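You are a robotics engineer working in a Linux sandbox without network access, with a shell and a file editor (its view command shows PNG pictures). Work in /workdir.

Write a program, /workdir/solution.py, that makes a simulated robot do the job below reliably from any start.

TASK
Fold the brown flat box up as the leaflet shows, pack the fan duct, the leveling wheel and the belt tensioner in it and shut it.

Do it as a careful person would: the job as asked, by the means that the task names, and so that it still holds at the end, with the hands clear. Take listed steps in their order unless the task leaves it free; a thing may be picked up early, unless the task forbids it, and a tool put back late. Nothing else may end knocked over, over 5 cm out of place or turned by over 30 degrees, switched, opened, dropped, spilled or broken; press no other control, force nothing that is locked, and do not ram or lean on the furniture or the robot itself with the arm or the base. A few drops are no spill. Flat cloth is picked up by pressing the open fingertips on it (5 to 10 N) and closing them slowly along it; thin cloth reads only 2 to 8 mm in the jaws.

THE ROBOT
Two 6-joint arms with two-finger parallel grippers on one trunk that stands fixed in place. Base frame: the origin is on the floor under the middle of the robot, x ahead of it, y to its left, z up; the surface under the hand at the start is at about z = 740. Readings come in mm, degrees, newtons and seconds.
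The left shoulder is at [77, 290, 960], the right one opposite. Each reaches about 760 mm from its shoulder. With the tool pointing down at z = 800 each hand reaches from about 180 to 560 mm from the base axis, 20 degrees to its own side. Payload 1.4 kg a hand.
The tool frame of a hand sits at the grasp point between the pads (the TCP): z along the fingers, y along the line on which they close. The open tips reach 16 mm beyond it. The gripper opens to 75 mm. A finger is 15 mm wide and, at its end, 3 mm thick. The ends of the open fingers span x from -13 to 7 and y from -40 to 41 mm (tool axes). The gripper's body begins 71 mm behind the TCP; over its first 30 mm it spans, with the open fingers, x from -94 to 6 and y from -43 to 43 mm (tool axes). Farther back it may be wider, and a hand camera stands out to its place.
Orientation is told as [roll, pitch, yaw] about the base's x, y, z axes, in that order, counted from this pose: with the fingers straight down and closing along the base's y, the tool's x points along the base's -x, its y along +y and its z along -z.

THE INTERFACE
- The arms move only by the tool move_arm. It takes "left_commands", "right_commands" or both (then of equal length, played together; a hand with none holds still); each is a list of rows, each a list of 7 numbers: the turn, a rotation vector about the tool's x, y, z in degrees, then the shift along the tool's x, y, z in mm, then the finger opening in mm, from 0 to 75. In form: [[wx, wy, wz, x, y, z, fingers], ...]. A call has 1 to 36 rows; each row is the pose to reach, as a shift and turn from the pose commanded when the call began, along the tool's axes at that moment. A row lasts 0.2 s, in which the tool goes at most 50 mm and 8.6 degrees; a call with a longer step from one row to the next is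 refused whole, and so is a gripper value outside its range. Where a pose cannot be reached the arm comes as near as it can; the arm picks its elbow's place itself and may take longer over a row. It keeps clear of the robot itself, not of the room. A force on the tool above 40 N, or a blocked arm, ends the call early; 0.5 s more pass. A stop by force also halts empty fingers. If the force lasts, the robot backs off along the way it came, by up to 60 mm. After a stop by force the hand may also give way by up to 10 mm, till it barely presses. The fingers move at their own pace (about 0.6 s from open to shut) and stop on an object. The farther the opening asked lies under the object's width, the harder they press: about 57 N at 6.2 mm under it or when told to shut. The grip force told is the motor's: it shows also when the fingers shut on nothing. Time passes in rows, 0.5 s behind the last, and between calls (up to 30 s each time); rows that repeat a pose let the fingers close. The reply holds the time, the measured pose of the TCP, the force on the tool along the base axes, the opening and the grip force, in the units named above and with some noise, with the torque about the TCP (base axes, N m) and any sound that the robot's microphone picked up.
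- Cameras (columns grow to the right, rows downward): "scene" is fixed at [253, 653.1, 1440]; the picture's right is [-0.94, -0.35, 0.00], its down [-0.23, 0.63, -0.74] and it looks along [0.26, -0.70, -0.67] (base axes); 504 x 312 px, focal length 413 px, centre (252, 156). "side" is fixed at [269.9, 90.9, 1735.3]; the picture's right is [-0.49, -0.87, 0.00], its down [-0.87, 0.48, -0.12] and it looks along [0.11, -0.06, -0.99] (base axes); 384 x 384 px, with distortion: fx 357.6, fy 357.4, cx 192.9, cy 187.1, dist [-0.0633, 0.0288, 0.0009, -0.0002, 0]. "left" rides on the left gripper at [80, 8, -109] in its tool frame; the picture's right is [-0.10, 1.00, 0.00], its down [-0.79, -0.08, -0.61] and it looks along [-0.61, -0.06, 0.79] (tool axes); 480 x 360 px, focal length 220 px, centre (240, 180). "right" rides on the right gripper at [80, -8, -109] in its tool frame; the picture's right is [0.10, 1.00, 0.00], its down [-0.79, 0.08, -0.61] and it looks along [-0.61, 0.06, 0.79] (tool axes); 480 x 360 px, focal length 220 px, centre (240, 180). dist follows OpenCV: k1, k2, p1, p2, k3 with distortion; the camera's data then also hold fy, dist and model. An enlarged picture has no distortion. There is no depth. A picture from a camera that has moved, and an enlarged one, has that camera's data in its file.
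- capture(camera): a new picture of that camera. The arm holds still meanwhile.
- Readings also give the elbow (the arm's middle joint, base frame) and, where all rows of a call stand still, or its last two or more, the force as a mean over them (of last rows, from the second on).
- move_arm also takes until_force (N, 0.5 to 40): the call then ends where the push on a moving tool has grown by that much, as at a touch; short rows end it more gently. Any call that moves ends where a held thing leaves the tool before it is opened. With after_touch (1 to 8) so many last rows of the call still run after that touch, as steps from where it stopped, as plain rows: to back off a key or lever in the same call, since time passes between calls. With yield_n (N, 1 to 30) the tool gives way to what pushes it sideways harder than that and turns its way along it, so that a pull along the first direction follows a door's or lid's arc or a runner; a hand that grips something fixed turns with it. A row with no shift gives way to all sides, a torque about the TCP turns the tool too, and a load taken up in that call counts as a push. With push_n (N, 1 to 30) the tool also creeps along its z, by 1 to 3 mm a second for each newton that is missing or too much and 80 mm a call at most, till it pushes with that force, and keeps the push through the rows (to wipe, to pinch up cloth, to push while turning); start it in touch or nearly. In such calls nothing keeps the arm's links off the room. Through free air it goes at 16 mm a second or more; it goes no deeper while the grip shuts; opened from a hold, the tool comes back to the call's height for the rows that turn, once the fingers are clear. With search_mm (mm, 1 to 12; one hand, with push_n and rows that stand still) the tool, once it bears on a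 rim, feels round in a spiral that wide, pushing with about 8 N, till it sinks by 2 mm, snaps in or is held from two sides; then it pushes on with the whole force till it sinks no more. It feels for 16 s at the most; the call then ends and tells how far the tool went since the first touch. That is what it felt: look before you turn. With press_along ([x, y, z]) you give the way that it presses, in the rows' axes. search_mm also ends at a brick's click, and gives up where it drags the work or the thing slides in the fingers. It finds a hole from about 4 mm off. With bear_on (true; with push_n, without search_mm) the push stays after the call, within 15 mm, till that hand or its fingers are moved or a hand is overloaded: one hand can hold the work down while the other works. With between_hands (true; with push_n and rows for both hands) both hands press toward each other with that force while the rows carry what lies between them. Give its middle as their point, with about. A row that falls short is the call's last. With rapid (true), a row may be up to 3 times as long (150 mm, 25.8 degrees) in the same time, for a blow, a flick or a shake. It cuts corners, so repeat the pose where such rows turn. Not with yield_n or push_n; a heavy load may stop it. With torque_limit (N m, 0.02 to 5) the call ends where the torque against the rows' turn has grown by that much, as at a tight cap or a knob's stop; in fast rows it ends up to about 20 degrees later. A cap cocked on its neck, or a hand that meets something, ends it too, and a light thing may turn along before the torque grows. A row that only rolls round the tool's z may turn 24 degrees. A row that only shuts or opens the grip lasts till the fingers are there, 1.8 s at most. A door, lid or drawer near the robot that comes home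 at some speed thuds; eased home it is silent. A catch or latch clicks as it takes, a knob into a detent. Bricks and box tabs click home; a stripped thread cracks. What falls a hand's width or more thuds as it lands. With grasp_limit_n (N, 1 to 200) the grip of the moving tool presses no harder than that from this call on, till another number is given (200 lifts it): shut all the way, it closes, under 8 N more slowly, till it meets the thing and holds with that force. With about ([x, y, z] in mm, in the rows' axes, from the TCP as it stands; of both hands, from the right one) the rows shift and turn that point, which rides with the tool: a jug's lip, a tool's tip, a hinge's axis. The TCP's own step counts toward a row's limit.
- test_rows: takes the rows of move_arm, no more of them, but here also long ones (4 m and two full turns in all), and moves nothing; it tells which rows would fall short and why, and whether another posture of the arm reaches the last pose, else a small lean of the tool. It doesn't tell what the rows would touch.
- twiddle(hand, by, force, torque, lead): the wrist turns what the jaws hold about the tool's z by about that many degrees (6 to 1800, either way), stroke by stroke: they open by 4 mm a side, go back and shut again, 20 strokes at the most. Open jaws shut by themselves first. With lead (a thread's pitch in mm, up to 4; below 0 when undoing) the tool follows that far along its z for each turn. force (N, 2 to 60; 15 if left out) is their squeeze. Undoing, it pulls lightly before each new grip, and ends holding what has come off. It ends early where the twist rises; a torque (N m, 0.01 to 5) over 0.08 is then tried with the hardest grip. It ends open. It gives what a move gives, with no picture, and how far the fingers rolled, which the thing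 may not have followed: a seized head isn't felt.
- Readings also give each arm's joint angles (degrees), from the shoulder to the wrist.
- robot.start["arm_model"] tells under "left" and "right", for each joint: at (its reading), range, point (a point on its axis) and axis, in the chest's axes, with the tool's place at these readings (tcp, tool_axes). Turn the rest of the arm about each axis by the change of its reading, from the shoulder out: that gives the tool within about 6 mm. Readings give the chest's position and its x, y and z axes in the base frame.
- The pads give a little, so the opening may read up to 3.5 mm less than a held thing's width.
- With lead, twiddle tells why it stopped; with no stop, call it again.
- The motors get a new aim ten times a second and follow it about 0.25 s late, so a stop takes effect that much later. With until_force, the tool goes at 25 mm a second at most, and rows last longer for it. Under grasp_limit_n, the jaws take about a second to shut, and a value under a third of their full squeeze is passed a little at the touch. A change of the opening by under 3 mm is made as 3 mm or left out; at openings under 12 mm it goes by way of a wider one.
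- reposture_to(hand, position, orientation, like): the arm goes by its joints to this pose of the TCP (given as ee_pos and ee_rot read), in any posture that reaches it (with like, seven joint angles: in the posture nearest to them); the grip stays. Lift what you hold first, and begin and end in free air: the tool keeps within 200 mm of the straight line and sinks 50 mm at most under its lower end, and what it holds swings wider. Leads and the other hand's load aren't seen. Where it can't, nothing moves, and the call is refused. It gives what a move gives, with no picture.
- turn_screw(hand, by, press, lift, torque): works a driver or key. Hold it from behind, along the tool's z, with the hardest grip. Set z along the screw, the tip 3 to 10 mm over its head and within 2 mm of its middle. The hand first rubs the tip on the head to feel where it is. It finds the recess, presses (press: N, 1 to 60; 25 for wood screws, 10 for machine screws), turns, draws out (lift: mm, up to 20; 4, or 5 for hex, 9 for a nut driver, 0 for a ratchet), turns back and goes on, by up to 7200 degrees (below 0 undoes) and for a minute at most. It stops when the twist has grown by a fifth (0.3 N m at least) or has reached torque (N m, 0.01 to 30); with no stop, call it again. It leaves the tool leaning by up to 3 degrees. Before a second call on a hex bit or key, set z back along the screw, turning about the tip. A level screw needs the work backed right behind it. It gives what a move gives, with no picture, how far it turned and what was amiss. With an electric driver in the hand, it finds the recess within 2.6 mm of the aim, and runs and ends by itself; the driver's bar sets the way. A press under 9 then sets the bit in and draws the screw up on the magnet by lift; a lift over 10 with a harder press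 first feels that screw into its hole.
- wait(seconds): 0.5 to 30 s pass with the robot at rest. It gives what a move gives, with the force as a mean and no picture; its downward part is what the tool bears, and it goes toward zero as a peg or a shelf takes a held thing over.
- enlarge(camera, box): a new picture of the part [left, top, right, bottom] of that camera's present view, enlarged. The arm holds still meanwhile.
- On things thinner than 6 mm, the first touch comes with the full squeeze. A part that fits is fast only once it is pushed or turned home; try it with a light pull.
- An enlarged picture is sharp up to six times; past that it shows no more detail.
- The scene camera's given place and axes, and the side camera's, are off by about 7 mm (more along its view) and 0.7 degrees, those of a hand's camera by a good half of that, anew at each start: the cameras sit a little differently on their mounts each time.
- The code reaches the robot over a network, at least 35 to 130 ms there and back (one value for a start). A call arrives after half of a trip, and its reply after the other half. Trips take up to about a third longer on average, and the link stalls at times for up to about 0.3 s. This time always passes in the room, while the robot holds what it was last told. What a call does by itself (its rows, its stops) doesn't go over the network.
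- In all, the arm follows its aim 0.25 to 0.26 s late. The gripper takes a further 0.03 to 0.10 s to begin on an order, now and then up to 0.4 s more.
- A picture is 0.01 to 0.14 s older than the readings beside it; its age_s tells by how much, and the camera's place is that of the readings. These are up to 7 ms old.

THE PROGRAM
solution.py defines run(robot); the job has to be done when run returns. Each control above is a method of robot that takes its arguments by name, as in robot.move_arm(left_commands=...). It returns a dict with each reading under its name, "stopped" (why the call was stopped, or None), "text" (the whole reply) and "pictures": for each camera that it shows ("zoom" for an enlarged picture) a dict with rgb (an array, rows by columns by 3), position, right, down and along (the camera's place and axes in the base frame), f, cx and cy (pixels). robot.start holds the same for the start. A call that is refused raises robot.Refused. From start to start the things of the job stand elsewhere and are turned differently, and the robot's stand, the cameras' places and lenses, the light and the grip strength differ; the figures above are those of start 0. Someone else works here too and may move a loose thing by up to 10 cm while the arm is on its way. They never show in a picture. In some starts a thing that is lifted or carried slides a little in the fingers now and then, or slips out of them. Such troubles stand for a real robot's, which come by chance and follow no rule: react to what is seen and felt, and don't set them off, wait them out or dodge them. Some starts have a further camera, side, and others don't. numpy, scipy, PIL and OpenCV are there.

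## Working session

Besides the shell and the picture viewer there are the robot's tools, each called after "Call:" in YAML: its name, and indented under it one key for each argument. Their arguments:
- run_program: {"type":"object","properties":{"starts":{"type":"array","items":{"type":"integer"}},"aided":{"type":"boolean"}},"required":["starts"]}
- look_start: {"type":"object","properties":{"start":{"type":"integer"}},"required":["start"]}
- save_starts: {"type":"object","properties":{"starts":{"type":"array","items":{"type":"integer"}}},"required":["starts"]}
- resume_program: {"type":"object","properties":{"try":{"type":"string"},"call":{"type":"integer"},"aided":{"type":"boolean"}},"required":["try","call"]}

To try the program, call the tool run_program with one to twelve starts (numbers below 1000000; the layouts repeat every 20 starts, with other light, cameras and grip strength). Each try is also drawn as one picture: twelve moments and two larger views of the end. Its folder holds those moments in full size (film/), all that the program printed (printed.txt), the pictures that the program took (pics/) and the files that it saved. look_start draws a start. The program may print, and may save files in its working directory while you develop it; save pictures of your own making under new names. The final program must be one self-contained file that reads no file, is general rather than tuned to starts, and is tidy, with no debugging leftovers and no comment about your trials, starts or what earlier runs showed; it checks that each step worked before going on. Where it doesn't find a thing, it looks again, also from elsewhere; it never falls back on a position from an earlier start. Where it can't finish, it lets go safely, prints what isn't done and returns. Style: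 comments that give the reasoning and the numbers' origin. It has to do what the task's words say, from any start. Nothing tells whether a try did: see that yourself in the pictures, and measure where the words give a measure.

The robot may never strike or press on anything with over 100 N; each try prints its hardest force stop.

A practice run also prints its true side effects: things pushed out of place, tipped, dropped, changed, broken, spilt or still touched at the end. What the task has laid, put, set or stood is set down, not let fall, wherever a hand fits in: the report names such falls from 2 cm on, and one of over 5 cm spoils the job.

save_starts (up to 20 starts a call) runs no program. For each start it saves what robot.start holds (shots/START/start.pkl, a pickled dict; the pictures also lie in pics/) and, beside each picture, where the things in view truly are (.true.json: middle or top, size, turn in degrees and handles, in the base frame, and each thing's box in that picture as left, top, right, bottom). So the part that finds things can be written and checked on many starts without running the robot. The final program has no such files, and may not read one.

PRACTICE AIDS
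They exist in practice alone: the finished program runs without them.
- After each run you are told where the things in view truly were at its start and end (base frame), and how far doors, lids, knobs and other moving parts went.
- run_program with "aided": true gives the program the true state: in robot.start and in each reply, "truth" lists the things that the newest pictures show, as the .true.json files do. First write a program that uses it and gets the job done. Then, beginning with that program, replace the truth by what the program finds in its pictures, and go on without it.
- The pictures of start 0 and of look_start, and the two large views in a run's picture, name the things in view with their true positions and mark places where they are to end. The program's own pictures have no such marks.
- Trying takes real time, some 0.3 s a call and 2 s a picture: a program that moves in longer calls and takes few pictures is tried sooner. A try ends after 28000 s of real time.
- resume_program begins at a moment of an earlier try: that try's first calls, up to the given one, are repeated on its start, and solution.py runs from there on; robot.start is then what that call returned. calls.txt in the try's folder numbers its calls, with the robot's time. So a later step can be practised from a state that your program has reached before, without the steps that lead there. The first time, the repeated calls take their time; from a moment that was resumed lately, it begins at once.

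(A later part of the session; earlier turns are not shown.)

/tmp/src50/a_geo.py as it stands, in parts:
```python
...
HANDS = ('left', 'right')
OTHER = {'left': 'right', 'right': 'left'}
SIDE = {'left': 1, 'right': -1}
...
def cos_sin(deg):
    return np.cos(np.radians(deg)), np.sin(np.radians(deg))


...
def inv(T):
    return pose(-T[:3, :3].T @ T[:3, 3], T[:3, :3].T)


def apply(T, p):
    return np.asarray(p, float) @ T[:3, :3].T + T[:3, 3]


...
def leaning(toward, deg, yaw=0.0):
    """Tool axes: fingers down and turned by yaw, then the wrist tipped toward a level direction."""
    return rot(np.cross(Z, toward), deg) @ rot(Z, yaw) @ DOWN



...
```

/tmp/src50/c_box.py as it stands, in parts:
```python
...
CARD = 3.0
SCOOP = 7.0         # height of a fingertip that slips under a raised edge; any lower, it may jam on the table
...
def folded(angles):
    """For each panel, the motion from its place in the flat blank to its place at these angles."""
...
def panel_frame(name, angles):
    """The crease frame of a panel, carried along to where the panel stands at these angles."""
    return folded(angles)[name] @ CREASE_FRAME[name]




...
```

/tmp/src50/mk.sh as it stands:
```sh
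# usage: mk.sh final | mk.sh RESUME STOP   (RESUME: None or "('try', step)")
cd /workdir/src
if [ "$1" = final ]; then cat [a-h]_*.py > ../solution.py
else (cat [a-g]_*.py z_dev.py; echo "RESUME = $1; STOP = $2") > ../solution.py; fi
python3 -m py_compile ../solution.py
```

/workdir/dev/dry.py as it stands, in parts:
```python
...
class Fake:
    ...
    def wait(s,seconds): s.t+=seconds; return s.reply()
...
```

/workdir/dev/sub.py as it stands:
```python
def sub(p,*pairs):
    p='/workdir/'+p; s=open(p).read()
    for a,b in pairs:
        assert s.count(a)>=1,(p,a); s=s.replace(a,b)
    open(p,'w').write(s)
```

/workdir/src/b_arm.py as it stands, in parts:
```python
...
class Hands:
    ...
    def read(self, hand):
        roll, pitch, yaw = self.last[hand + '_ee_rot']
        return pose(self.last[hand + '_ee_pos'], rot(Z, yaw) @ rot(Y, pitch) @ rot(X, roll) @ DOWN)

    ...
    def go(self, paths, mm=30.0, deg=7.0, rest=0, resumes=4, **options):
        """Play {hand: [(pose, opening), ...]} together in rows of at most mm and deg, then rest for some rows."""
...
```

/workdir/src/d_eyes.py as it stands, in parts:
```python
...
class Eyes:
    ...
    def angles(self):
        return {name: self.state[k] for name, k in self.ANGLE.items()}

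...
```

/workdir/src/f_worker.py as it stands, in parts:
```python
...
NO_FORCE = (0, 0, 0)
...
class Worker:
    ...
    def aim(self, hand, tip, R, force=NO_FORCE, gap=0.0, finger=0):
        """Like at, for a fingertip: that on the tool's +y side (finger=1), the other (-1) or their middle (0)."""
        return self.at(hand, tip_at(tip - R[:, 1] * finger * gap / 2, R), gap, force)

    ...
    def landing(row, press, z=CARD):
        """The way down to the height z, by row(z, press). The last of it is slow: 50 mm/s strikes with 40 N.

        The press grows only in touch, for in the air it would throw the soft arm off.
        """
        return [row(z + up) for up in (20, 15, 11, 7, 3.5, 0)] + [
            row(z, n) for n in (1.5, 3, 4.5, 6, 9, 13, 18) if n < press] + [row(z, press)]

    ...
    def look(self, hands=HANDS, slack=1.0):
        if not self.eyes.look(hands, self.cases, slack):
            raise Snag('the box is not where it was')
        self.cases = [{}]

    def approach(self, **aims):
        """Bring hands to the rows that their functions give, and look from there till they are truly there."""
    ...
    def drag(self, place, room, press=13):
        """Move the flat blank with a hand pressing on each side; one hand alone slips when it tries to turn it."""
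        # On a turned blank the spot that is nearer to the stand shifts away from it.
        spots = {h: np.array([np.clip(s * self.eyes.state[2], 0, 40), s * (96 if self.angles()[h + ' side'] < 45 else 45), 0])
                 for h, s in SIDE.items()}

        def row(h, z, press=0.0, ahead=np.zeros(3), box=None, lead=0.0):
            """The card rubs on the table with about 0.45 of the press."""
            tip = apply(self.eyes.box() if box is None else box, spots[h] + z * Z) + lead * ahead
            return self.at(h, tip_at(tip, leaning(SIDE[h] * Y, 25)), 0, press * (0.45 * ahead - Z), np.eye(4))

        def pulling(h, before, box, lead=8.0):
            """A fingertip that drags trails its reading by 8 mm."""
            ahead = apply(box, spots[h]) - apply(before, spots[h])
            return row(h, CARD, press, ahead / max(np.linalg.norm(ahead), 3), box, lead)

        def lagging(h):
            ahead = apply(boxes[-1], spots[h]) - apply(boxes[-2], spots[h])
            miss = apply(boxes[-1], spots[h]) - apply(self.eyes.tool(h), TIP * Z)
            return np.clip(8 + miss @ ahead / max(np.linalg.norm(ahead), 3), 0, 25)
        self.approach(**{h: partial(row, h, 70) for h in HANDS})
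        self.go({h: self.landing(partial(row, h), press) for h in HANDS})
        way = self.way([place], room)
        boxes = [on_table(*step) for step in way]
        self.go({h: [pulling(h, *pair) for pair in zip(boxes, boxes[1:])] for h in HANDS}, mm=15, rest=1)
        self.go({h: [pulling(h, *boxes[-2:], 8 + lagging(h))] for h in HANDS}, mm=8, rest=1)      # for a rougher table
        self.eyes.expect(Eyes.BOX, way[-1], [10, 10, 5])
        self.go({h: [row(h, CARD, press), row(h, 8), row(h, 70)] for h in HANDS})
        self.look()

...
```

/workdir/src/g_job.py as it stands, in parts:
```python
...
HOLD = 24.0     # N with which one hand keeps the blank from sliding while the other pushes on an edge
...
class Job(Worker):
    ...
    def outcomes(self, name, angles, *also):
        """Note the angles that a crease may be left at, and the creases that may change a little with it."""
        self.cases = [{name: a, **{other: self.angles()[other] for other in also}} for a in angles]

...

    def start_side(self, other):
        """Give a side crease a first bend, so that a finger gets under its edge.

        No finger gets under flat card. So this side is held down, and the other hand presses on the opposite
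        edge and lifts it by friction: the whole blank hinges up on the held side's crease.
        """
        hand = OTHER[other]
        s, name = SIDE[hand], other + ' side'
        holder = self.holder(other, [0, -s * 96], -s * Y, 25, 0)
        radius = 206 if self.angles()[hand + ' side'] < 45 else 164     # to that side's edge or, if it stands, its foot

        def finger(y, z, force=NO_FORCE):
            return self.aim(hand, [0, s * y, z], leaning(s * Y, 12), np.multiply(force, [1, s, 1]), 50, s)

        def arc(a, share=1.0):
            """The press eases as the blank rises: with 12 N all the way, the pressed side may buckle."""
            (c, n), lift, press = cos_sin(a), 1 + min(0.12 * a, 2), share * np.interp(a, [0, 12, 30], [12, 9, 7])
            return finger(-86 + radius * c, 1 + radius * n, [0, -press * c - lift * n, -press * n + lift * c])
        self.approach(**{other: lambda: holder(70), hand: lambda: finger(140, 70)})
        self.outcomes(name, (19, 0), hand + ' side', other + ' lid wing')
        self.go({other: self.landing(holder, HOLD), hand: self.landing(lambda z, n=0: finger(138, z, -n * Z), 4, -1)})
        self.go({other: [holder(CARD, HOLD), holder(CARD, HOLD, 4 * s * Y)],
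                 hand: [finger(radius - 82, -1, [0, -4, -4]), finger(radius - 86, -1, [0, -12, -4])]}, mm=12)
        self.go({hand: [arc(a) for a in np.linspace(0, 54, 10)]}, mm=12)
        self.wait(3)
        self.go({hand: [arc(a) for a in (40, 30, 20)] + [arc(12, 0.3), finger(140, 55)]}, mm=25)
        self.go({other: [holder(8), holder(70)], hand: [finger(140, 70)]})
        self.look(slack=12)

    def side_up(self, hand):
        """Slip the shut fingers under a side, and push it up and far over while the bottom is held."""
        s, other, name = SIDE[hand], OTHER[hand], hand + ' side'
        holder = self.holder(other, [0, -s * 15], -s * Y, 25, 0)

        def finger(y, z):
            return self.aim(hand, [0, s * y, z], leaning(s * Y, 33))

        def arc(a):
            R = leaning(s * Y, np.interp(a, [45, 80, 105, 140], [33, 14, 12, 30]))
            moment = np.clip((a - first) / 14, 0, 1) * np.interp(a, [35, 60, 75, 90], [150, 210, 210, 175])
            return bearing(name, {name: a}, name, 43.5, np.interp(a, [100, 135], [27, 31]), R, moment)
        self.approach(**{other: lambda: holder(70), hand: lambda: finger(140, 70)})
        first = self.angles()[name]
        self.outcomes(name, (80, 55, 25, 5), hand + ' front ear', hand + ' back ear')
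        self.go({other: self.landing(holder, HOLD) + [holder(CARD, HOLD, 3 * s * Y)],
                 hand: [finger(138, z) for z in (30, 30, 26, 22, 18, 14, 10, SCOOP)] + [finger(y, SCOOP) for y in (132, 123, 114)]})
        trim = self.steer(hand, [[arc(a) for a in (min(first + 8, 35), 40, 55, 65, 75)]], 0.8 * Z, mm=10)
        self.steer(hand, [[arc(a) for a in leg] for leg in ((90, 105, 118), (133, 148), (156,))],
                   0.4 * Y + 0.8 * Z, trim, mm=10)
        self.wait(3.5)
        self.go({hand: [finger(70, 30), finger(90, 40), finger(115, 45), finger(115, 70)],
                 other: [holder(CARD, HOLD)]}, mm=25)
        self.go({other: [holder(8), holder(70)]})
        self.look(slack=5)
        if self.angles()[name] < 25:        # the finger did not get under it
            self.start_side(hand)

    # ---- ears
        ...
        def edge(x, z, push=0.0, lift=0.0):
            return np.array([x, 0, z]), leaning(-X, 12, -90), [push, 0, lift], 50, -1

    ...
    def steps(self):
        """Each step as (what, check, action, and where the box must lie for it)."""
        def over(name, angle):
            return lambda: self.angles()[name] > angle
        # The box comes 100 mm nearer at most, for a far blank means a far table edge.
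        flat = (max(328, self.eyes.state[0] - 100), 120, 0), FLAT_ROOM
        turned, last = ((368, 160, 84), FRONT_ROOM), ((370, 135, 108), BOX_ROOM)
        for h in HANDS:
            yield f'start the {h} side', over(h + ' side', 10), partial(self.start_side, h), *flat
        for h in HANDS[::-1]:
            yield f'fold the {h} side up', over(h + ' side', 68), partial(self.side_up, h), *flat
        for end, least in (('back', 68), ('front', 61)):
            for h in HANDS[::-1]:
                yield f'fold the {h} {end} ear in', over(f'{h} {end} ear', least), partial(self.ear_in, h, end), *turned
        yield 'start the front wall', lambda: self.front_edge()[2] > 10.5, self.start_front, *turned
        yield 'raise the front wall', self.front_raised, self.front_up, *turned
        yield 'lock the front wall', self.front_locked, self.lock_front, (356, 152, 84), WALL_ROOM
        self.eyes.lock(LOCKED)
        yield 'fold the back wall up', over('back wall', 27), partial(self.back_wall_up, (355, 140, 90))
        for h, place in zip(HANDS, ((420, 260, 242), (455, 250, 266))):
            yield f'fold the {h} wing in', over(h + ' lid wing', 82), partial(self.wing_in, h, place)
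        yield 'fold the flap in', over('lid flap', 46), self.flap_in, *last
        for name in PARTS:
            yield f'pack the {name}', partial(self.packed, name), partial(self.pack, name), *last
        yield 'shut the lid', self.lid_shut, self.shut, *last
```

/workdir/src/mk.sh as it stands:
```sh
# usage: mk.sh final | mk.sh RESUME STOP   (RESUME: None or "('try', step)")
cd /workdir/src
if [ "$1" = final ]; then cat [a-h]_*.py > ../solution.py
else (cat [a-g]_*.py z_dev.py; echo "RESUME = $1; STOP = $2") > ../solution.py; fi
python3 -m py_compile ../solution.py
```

```bash
cd /workdir && python3 - <<'E'
import re
t=open('src/g_job.py').read()
a=t.index("    def start_side(self, other):"); b=t.index("    def side_up(self, hand):")
new='''    def by_edge(self, hand):
        """The rows that lift a flat side by pressing on its edge: approach, way in, arc and way out."""
        s = SIDE[hand]

        def finger(y, z, force=NO_FORCE):
            return self.aim(hand, [0, s * y, z], leaning(s * Y, 12), np.multiply(force, [1, s, 1]), 50, s)

        def way_in():
            return (self.landing(lambda z, n=0: finger(138, z, -n * Z), 4, -1),
                    [finger(124, -1, [0, -4, -4]), finger(120, -1, [0, -12, -4])])

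        def arc(a, share=1.0):
            (c, n), lift, press = cos_sin(a), 1 + min(0.12 * a, 2), 12 * share
            return finger(-86 + 206 * c, 1 + 206 * n, [0, -press * c - lift * n, -press * n + lift * c])
        return finger, way_in, arc

    def from_under(self, hand):
        """Like by_edge, for a side that is bent up: the shut fingers bear on its outer face, near its crease."""
        s, name, R = SIDE[hand], hand + ' side', leaning(SIDE[hand] * Y, 42)

        def finger(y, z):
            return self.aim(hand, [0, s * y, z], R)

        def way_in():
            return [finger(138, z) for z in (30, 30, 26, 22, 18, 14, 10, SCOOP)], [arc(0)]

        def arc(a, share=1.0):
            bent, hinge = self.angles()[name], inv(folded({OTHER[hand] + ' side': a})[OTHER[hand] + ' side'])
            tip = apply(panel_frame(name, {name: bent + 4}), [np.interp(bent, [45, 70], [22, 12]), 0, -4])
            force = share * np.array([0, -s * np.interp(bent, [20, 50, 75], [3, 5, 10]), min(a / 6, 2.5)])
            return self.aim(hand, apply(hinge, [*tip[:2], max(tip[2], SCOOP)]), R, hinge[:3, :3] @ force)
        return finger, way_in, arc

    def start_side(self, other):
        """Give a side crease a first bend, so that a finger gets under its edge.

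        No finger gets under flat card. So this side is held down, and the other hand lifts the opposite one:
        the whole blank hinges up on the held side's crease.
        """
        hand, name = OTHER[other], other + ' side'
        holder = self.holder(other, [0, SIDE[other] * 96], SIDE[other] * Y, 25, 0)
        finger, way_in, arc = (self.from_under if self.started(hand) else self.by_edge)(hand)
        self.approach(**{other: lambda: holder(70), hand: lambda: finger(140, 70)})
        self.outcomes(name, (19, 0), hand + ' side', other + ' lid wing')
        down, inward = way_in()
        self.go({other: self.landing(holder, HOLD), hand: down})
        self.go({other: [holder(CARD, HOLD), holder(CARD, HOLD, 4 * SIDE[hand] * Y)], hand: inward}, mm=12)
        self.go({hand: [arc(a) for a in np.linspace(0, 54, 10)]}, mm=12)
        self.wait(3)
        self.go({hand: [arc(a) for a in (40, 30, 20)] + [arc(12, 0.25), finger(140, 55)]}, mm=25)
        self.go({other: [holder(8), holder(70)], hand: [finger(140, 70)]})
        self.look(slack=12)

    def started(self, which):
        """At 13 degrees a side's edge is 10 mm over the table."""
        return self.angles()[which + ' side'] > 13

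'''
t=t[:a]+new+t[b:]
open('src/g_job.py','w').write(t)
exec(open('dev/sub.py').read())
sub('src/g_job.py',
("""        if self.angles()[name] < 25:        # the finger did not get under it
            self.start_side(hand)
""",""),
("""        self.approach(**{other: lambda: holder(70), hand: lambda: finger(140, 70)})
        first = self.angles()[name]
""","""        if not self.started(hand):
            return self.start_side(hand)
        self.approach(**{other: lambda: holder(70), hand: lambda: finger(140, 70)})
        first = self.angles()[name]
"""),
("over(h + ' side', 10), partial(self.start_side, h)","partial(self.started, h), partial(self.start_side, h)"))
sub('src/f_worker.py',
("""        # On a turned blank the spot that is nearer to the stand shifts away from it.
        spots = {h: np.array([np.clip(s * self.eyes.state[2], 0, 40), s * (96 if self.angles()[h + ' side'] < 45 else 45), 0])
                 for h, s in SIDE.items()}
""","""        # On a turned blank the spot that is nearer to the stand shifts away from it. A bent side is spared.
        spots = {h: np.array([np.clip(s * self.eyes.state[2], 0, 40), s * (96 if self.angles()[h + ' side'] < 7 else 40), 0])
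                 for h, s in SIDE.items()}
"""))
E
cat dev/dry.py | head -60; sh src/mk.sh None None; python3 dev/dry.py 0 11 15 2>&1 | tail -40
```

```text
import pickle, sys, json, time, traceback, glob
for f in sorted(glob.glob('/workdir/src/[a-h]_*.py')): exec(compile(open(f).read(),f.split('/')[-1],'exec'))
src=open('/workdir/dev/plan.py').read(); src=src[src.index('np.set_print'):].replace('def apart(','def gap_between(')
exec(src)
class Fake:
    Refused=RuntimeError
    def __init__(s,start):
        s.start=start; s.state=dict(start); s.job=None; s.n=0; s.t=0; s.notes={}; s.pics=0; s.step='survey'
        s.q={h:np.array(s.state[h+'_joint angles'])[JOINTS] for h in HANDS}
        s.T={h:pose(s.state[h+'_ee_pos'],(lambda r:rot(Z,r[2])@rot(Y,r[1])@rot(X,r[0])@DOWN)(s.state[h+'_ee_rot'])) for h in HANDS}
        s.g={h:s.state[h+'_finger_gap'] for h in HANDS}; s.arm={h:Arm(start,h) for h in HANDS}
    def note(s,k,v,f=max):
        fr=[x for x in traceback.extract_stack() if x.filename.startswith(('g_','f_')) and x.name not in('achieve','steer','travel','approach','at','aim','<lambda>')]
        w=(s.step,'%s:%d'%(fr[-1].name,fr[-1].lineno) if fr else '',k); s.notes[w]=f(s.notes.get(w,v),v)
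    def move_arm(s,left_commands=None,right_commands=None,**k):
        s.n+=1; cmd={h:c for h,c in zip(HANDS,(left_commands,right_commands)) if c}; T0=dict(s.T); n=len(next(iter(cmd.values()))); s.t+=.2*n+.6
        free=any(x.name=='travel' for x in traceback.extract_stack())
        for i in range(n):
            for h,c in cmd.items():
                T=T0[h]@pose(c[i][3:6],turn(c[i][:3])); d=apart(s.T[h],T)
                if d[0]>50.01 or d[1]>8.6: s.note('STEP',1)
                s.T[h],s.g[h]=T,c[i][6]; q,e=s.arm[h].solve(T,s.q[h])
                if np.abs(q-s.q[h]).max()>30: s.note(h[0]+' jump',np.abs(q-s.q[h]).max())
                s.q[h]=q
                if e>2: s.note(h[0]+' IK',e)
            if i%2 and i<n-1: continue
            for h in cmd:
                for x in hits(s.T[h],s.g[h],s.job.eyes.box(),s.job.angles(),m=0):
                    if (free and s.step!='survey' and x!='slab') or x in('mast','base'): s.note(h[0]+' hits '+x,1)
                d=slab(apply(s.T[h],HULL[min(HULL,key=lambda g:abs(g-s.g[h]))]))
                if d<25: s.note(h[0]+' slab',d+.01,min)
            d=gap_between(*[cloud(h,s.T[h],s.q[h],s.g[h]) for h in HANDS])
            if d<33: s.note('apart',d,min)
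        return s.reply()
    def reply(s):
        r=dict(s.state); r['stopped']=None
        for h in HANDS:
            e=Rotation.from_matrix(s.T[h][:3,:3]@DOWN.T).as_euler('xyz',degrees=True)
            r.update({h+'_ee_pos':s.T[h][:3,3],h+'_ee_rot':e,h+'_finger_gap':46 if h=='right' and s.g[h]==0 and 'pack' in s.step else s.g[h],h+'_joint angles':np.insert(s.q[h],2,0),h+'_force':np.zeros(3)})
        r['time_s']=s.t; r['heard']='click click'; return r
    def wait(s,seconds): s.t+=seconds; return s.reply()
def dry(k):
    global part_in,tray_in
    S=pickle.load(open(f'/workdir/shots/{k}/start.pkl','rb')); T={t['name']:t for t in json.load(open(f'/workdir/shots/{k}/pics/000_left.true.json'))['things']}
    f=Fake(S); j=Job(f); f.job=j; E=j.eyes; P={n:pose([*T[n]['centre'][:2],744],rot(Z,T[n]['yaw']+90)) for n in PARTS}
    tray=apply(P['leveling wheel'],[(x,y,0) for x in range(-130,131,10) for y in range(-65,66,10)])[:,:2]
    def snap(*h): f.pics+=len(h); E.pictures=list(h); return E.pictures
    def look(hands,cases=({},),slack=1,stray=None):
        snap(*hands)
        if stray and stray[1]==180: b=T['brown flat box']; E.state[:3]=[*b['centre'][:2],b['yaw']+90]
        for n,a in cases[0].items(): E.state[E.ANGLE[n]]=a
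        if slack==6 and f.step.startswith('pack') and f.g['right']==75: n=f.step[9:]; P[n]=E.box()@pose([*PARTS[n].berth[:2],3])
        return True
    E.snap=snap; E.look=look; E.calibrate=lambda h:True
    part_in=lambda e,p,n:(P[n],True); tray_in=lambda *a:tray
    def pushing(s,T,force):
        G=s.forward(s.posture(T))[0]; d=apart(G,T)
        if d[0]>3 or d[1]>4: f.note('lr'[int(s.shoulder[1]<0)]+' clamp',complex(round(d[0]),round(d[1])),lambda a,b:complex(max(a.real,b.real),max(a.imag,b.imag)))
        return G
    Arm.pushing=pushing
## 0 t 460 calls 161 pics 92 (370, 135, 108) [15, 24, 15]
  fold the right back ear in: [slide:173] l slab 22;
  fold the right front ear in: [above:136] r clamp 1/6;
  fold the left front ear in: [ear_in:144] r slab 16;
  pack the fan duct: [pack:444] r slab 23; [pack:445] r slab 23;
  shut the lid: [shut:518] apart 33;
## 11 t 478 calls 166 pics 95 (370, 171, 108) [22, 31, 23]
  start the left side: [finger:29] r clamp 2/14;
  fold the right back ear in: [slide:173] l slab 22;
  fold the right front ear in: [above:136] r clamp 2/17; [ear_in:142] r clamp 2/13; [ear_in:144] r clamp 1/11;
  fold the left front ear in: [ear_in:144] r slab 16;
  raise the front wall: [pinching:199] r clamp 2/18;
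  lock the front wall: [finger:240] r clamp 1/5;
  shut the lid: [shut:511] apart 32; [shut:518] apart 32;
## 15 t 465 calls 161 pics 92 (370, 135, 108) [15, 24, 15]
  fold the right back ear in: [slide:173] l slab 22;
  fold the right front ear in: [above:136] r clamp 1/6;
  fold the left front ear in: [ear_in:144] r slab 16;
  shut the lid: [shut:518] apart 33;
```

```bash
cd /workdir && python3 - <<'E'
exec(open('dev/sub.py').read())
sub('src/g_job.py',
("""        for h in HANDS:
            yield f'start the {h} side'""","""        for h in HANDS[::-1]:
            yield f'start the {h} side'"""))
E
sh src/mk.sh None 3; python3 dev/dry.py 11 18 2 9 2>&1 | grep -E "##|side"
```

```text
## 11 t 478 calls 166 pics 95 (370, 171, 108) [22, 31, 23]
## 18 t 476 calls 166 pics 95 (370, 144, 108) [15, 26, 19]
## 2 t 474 calls 166 pics 95 (370, 135, 108) [15, 24, 33]
## 9 t 459 calls 161 pics 92 (370, 135, 108) [15, 24, 15]
```

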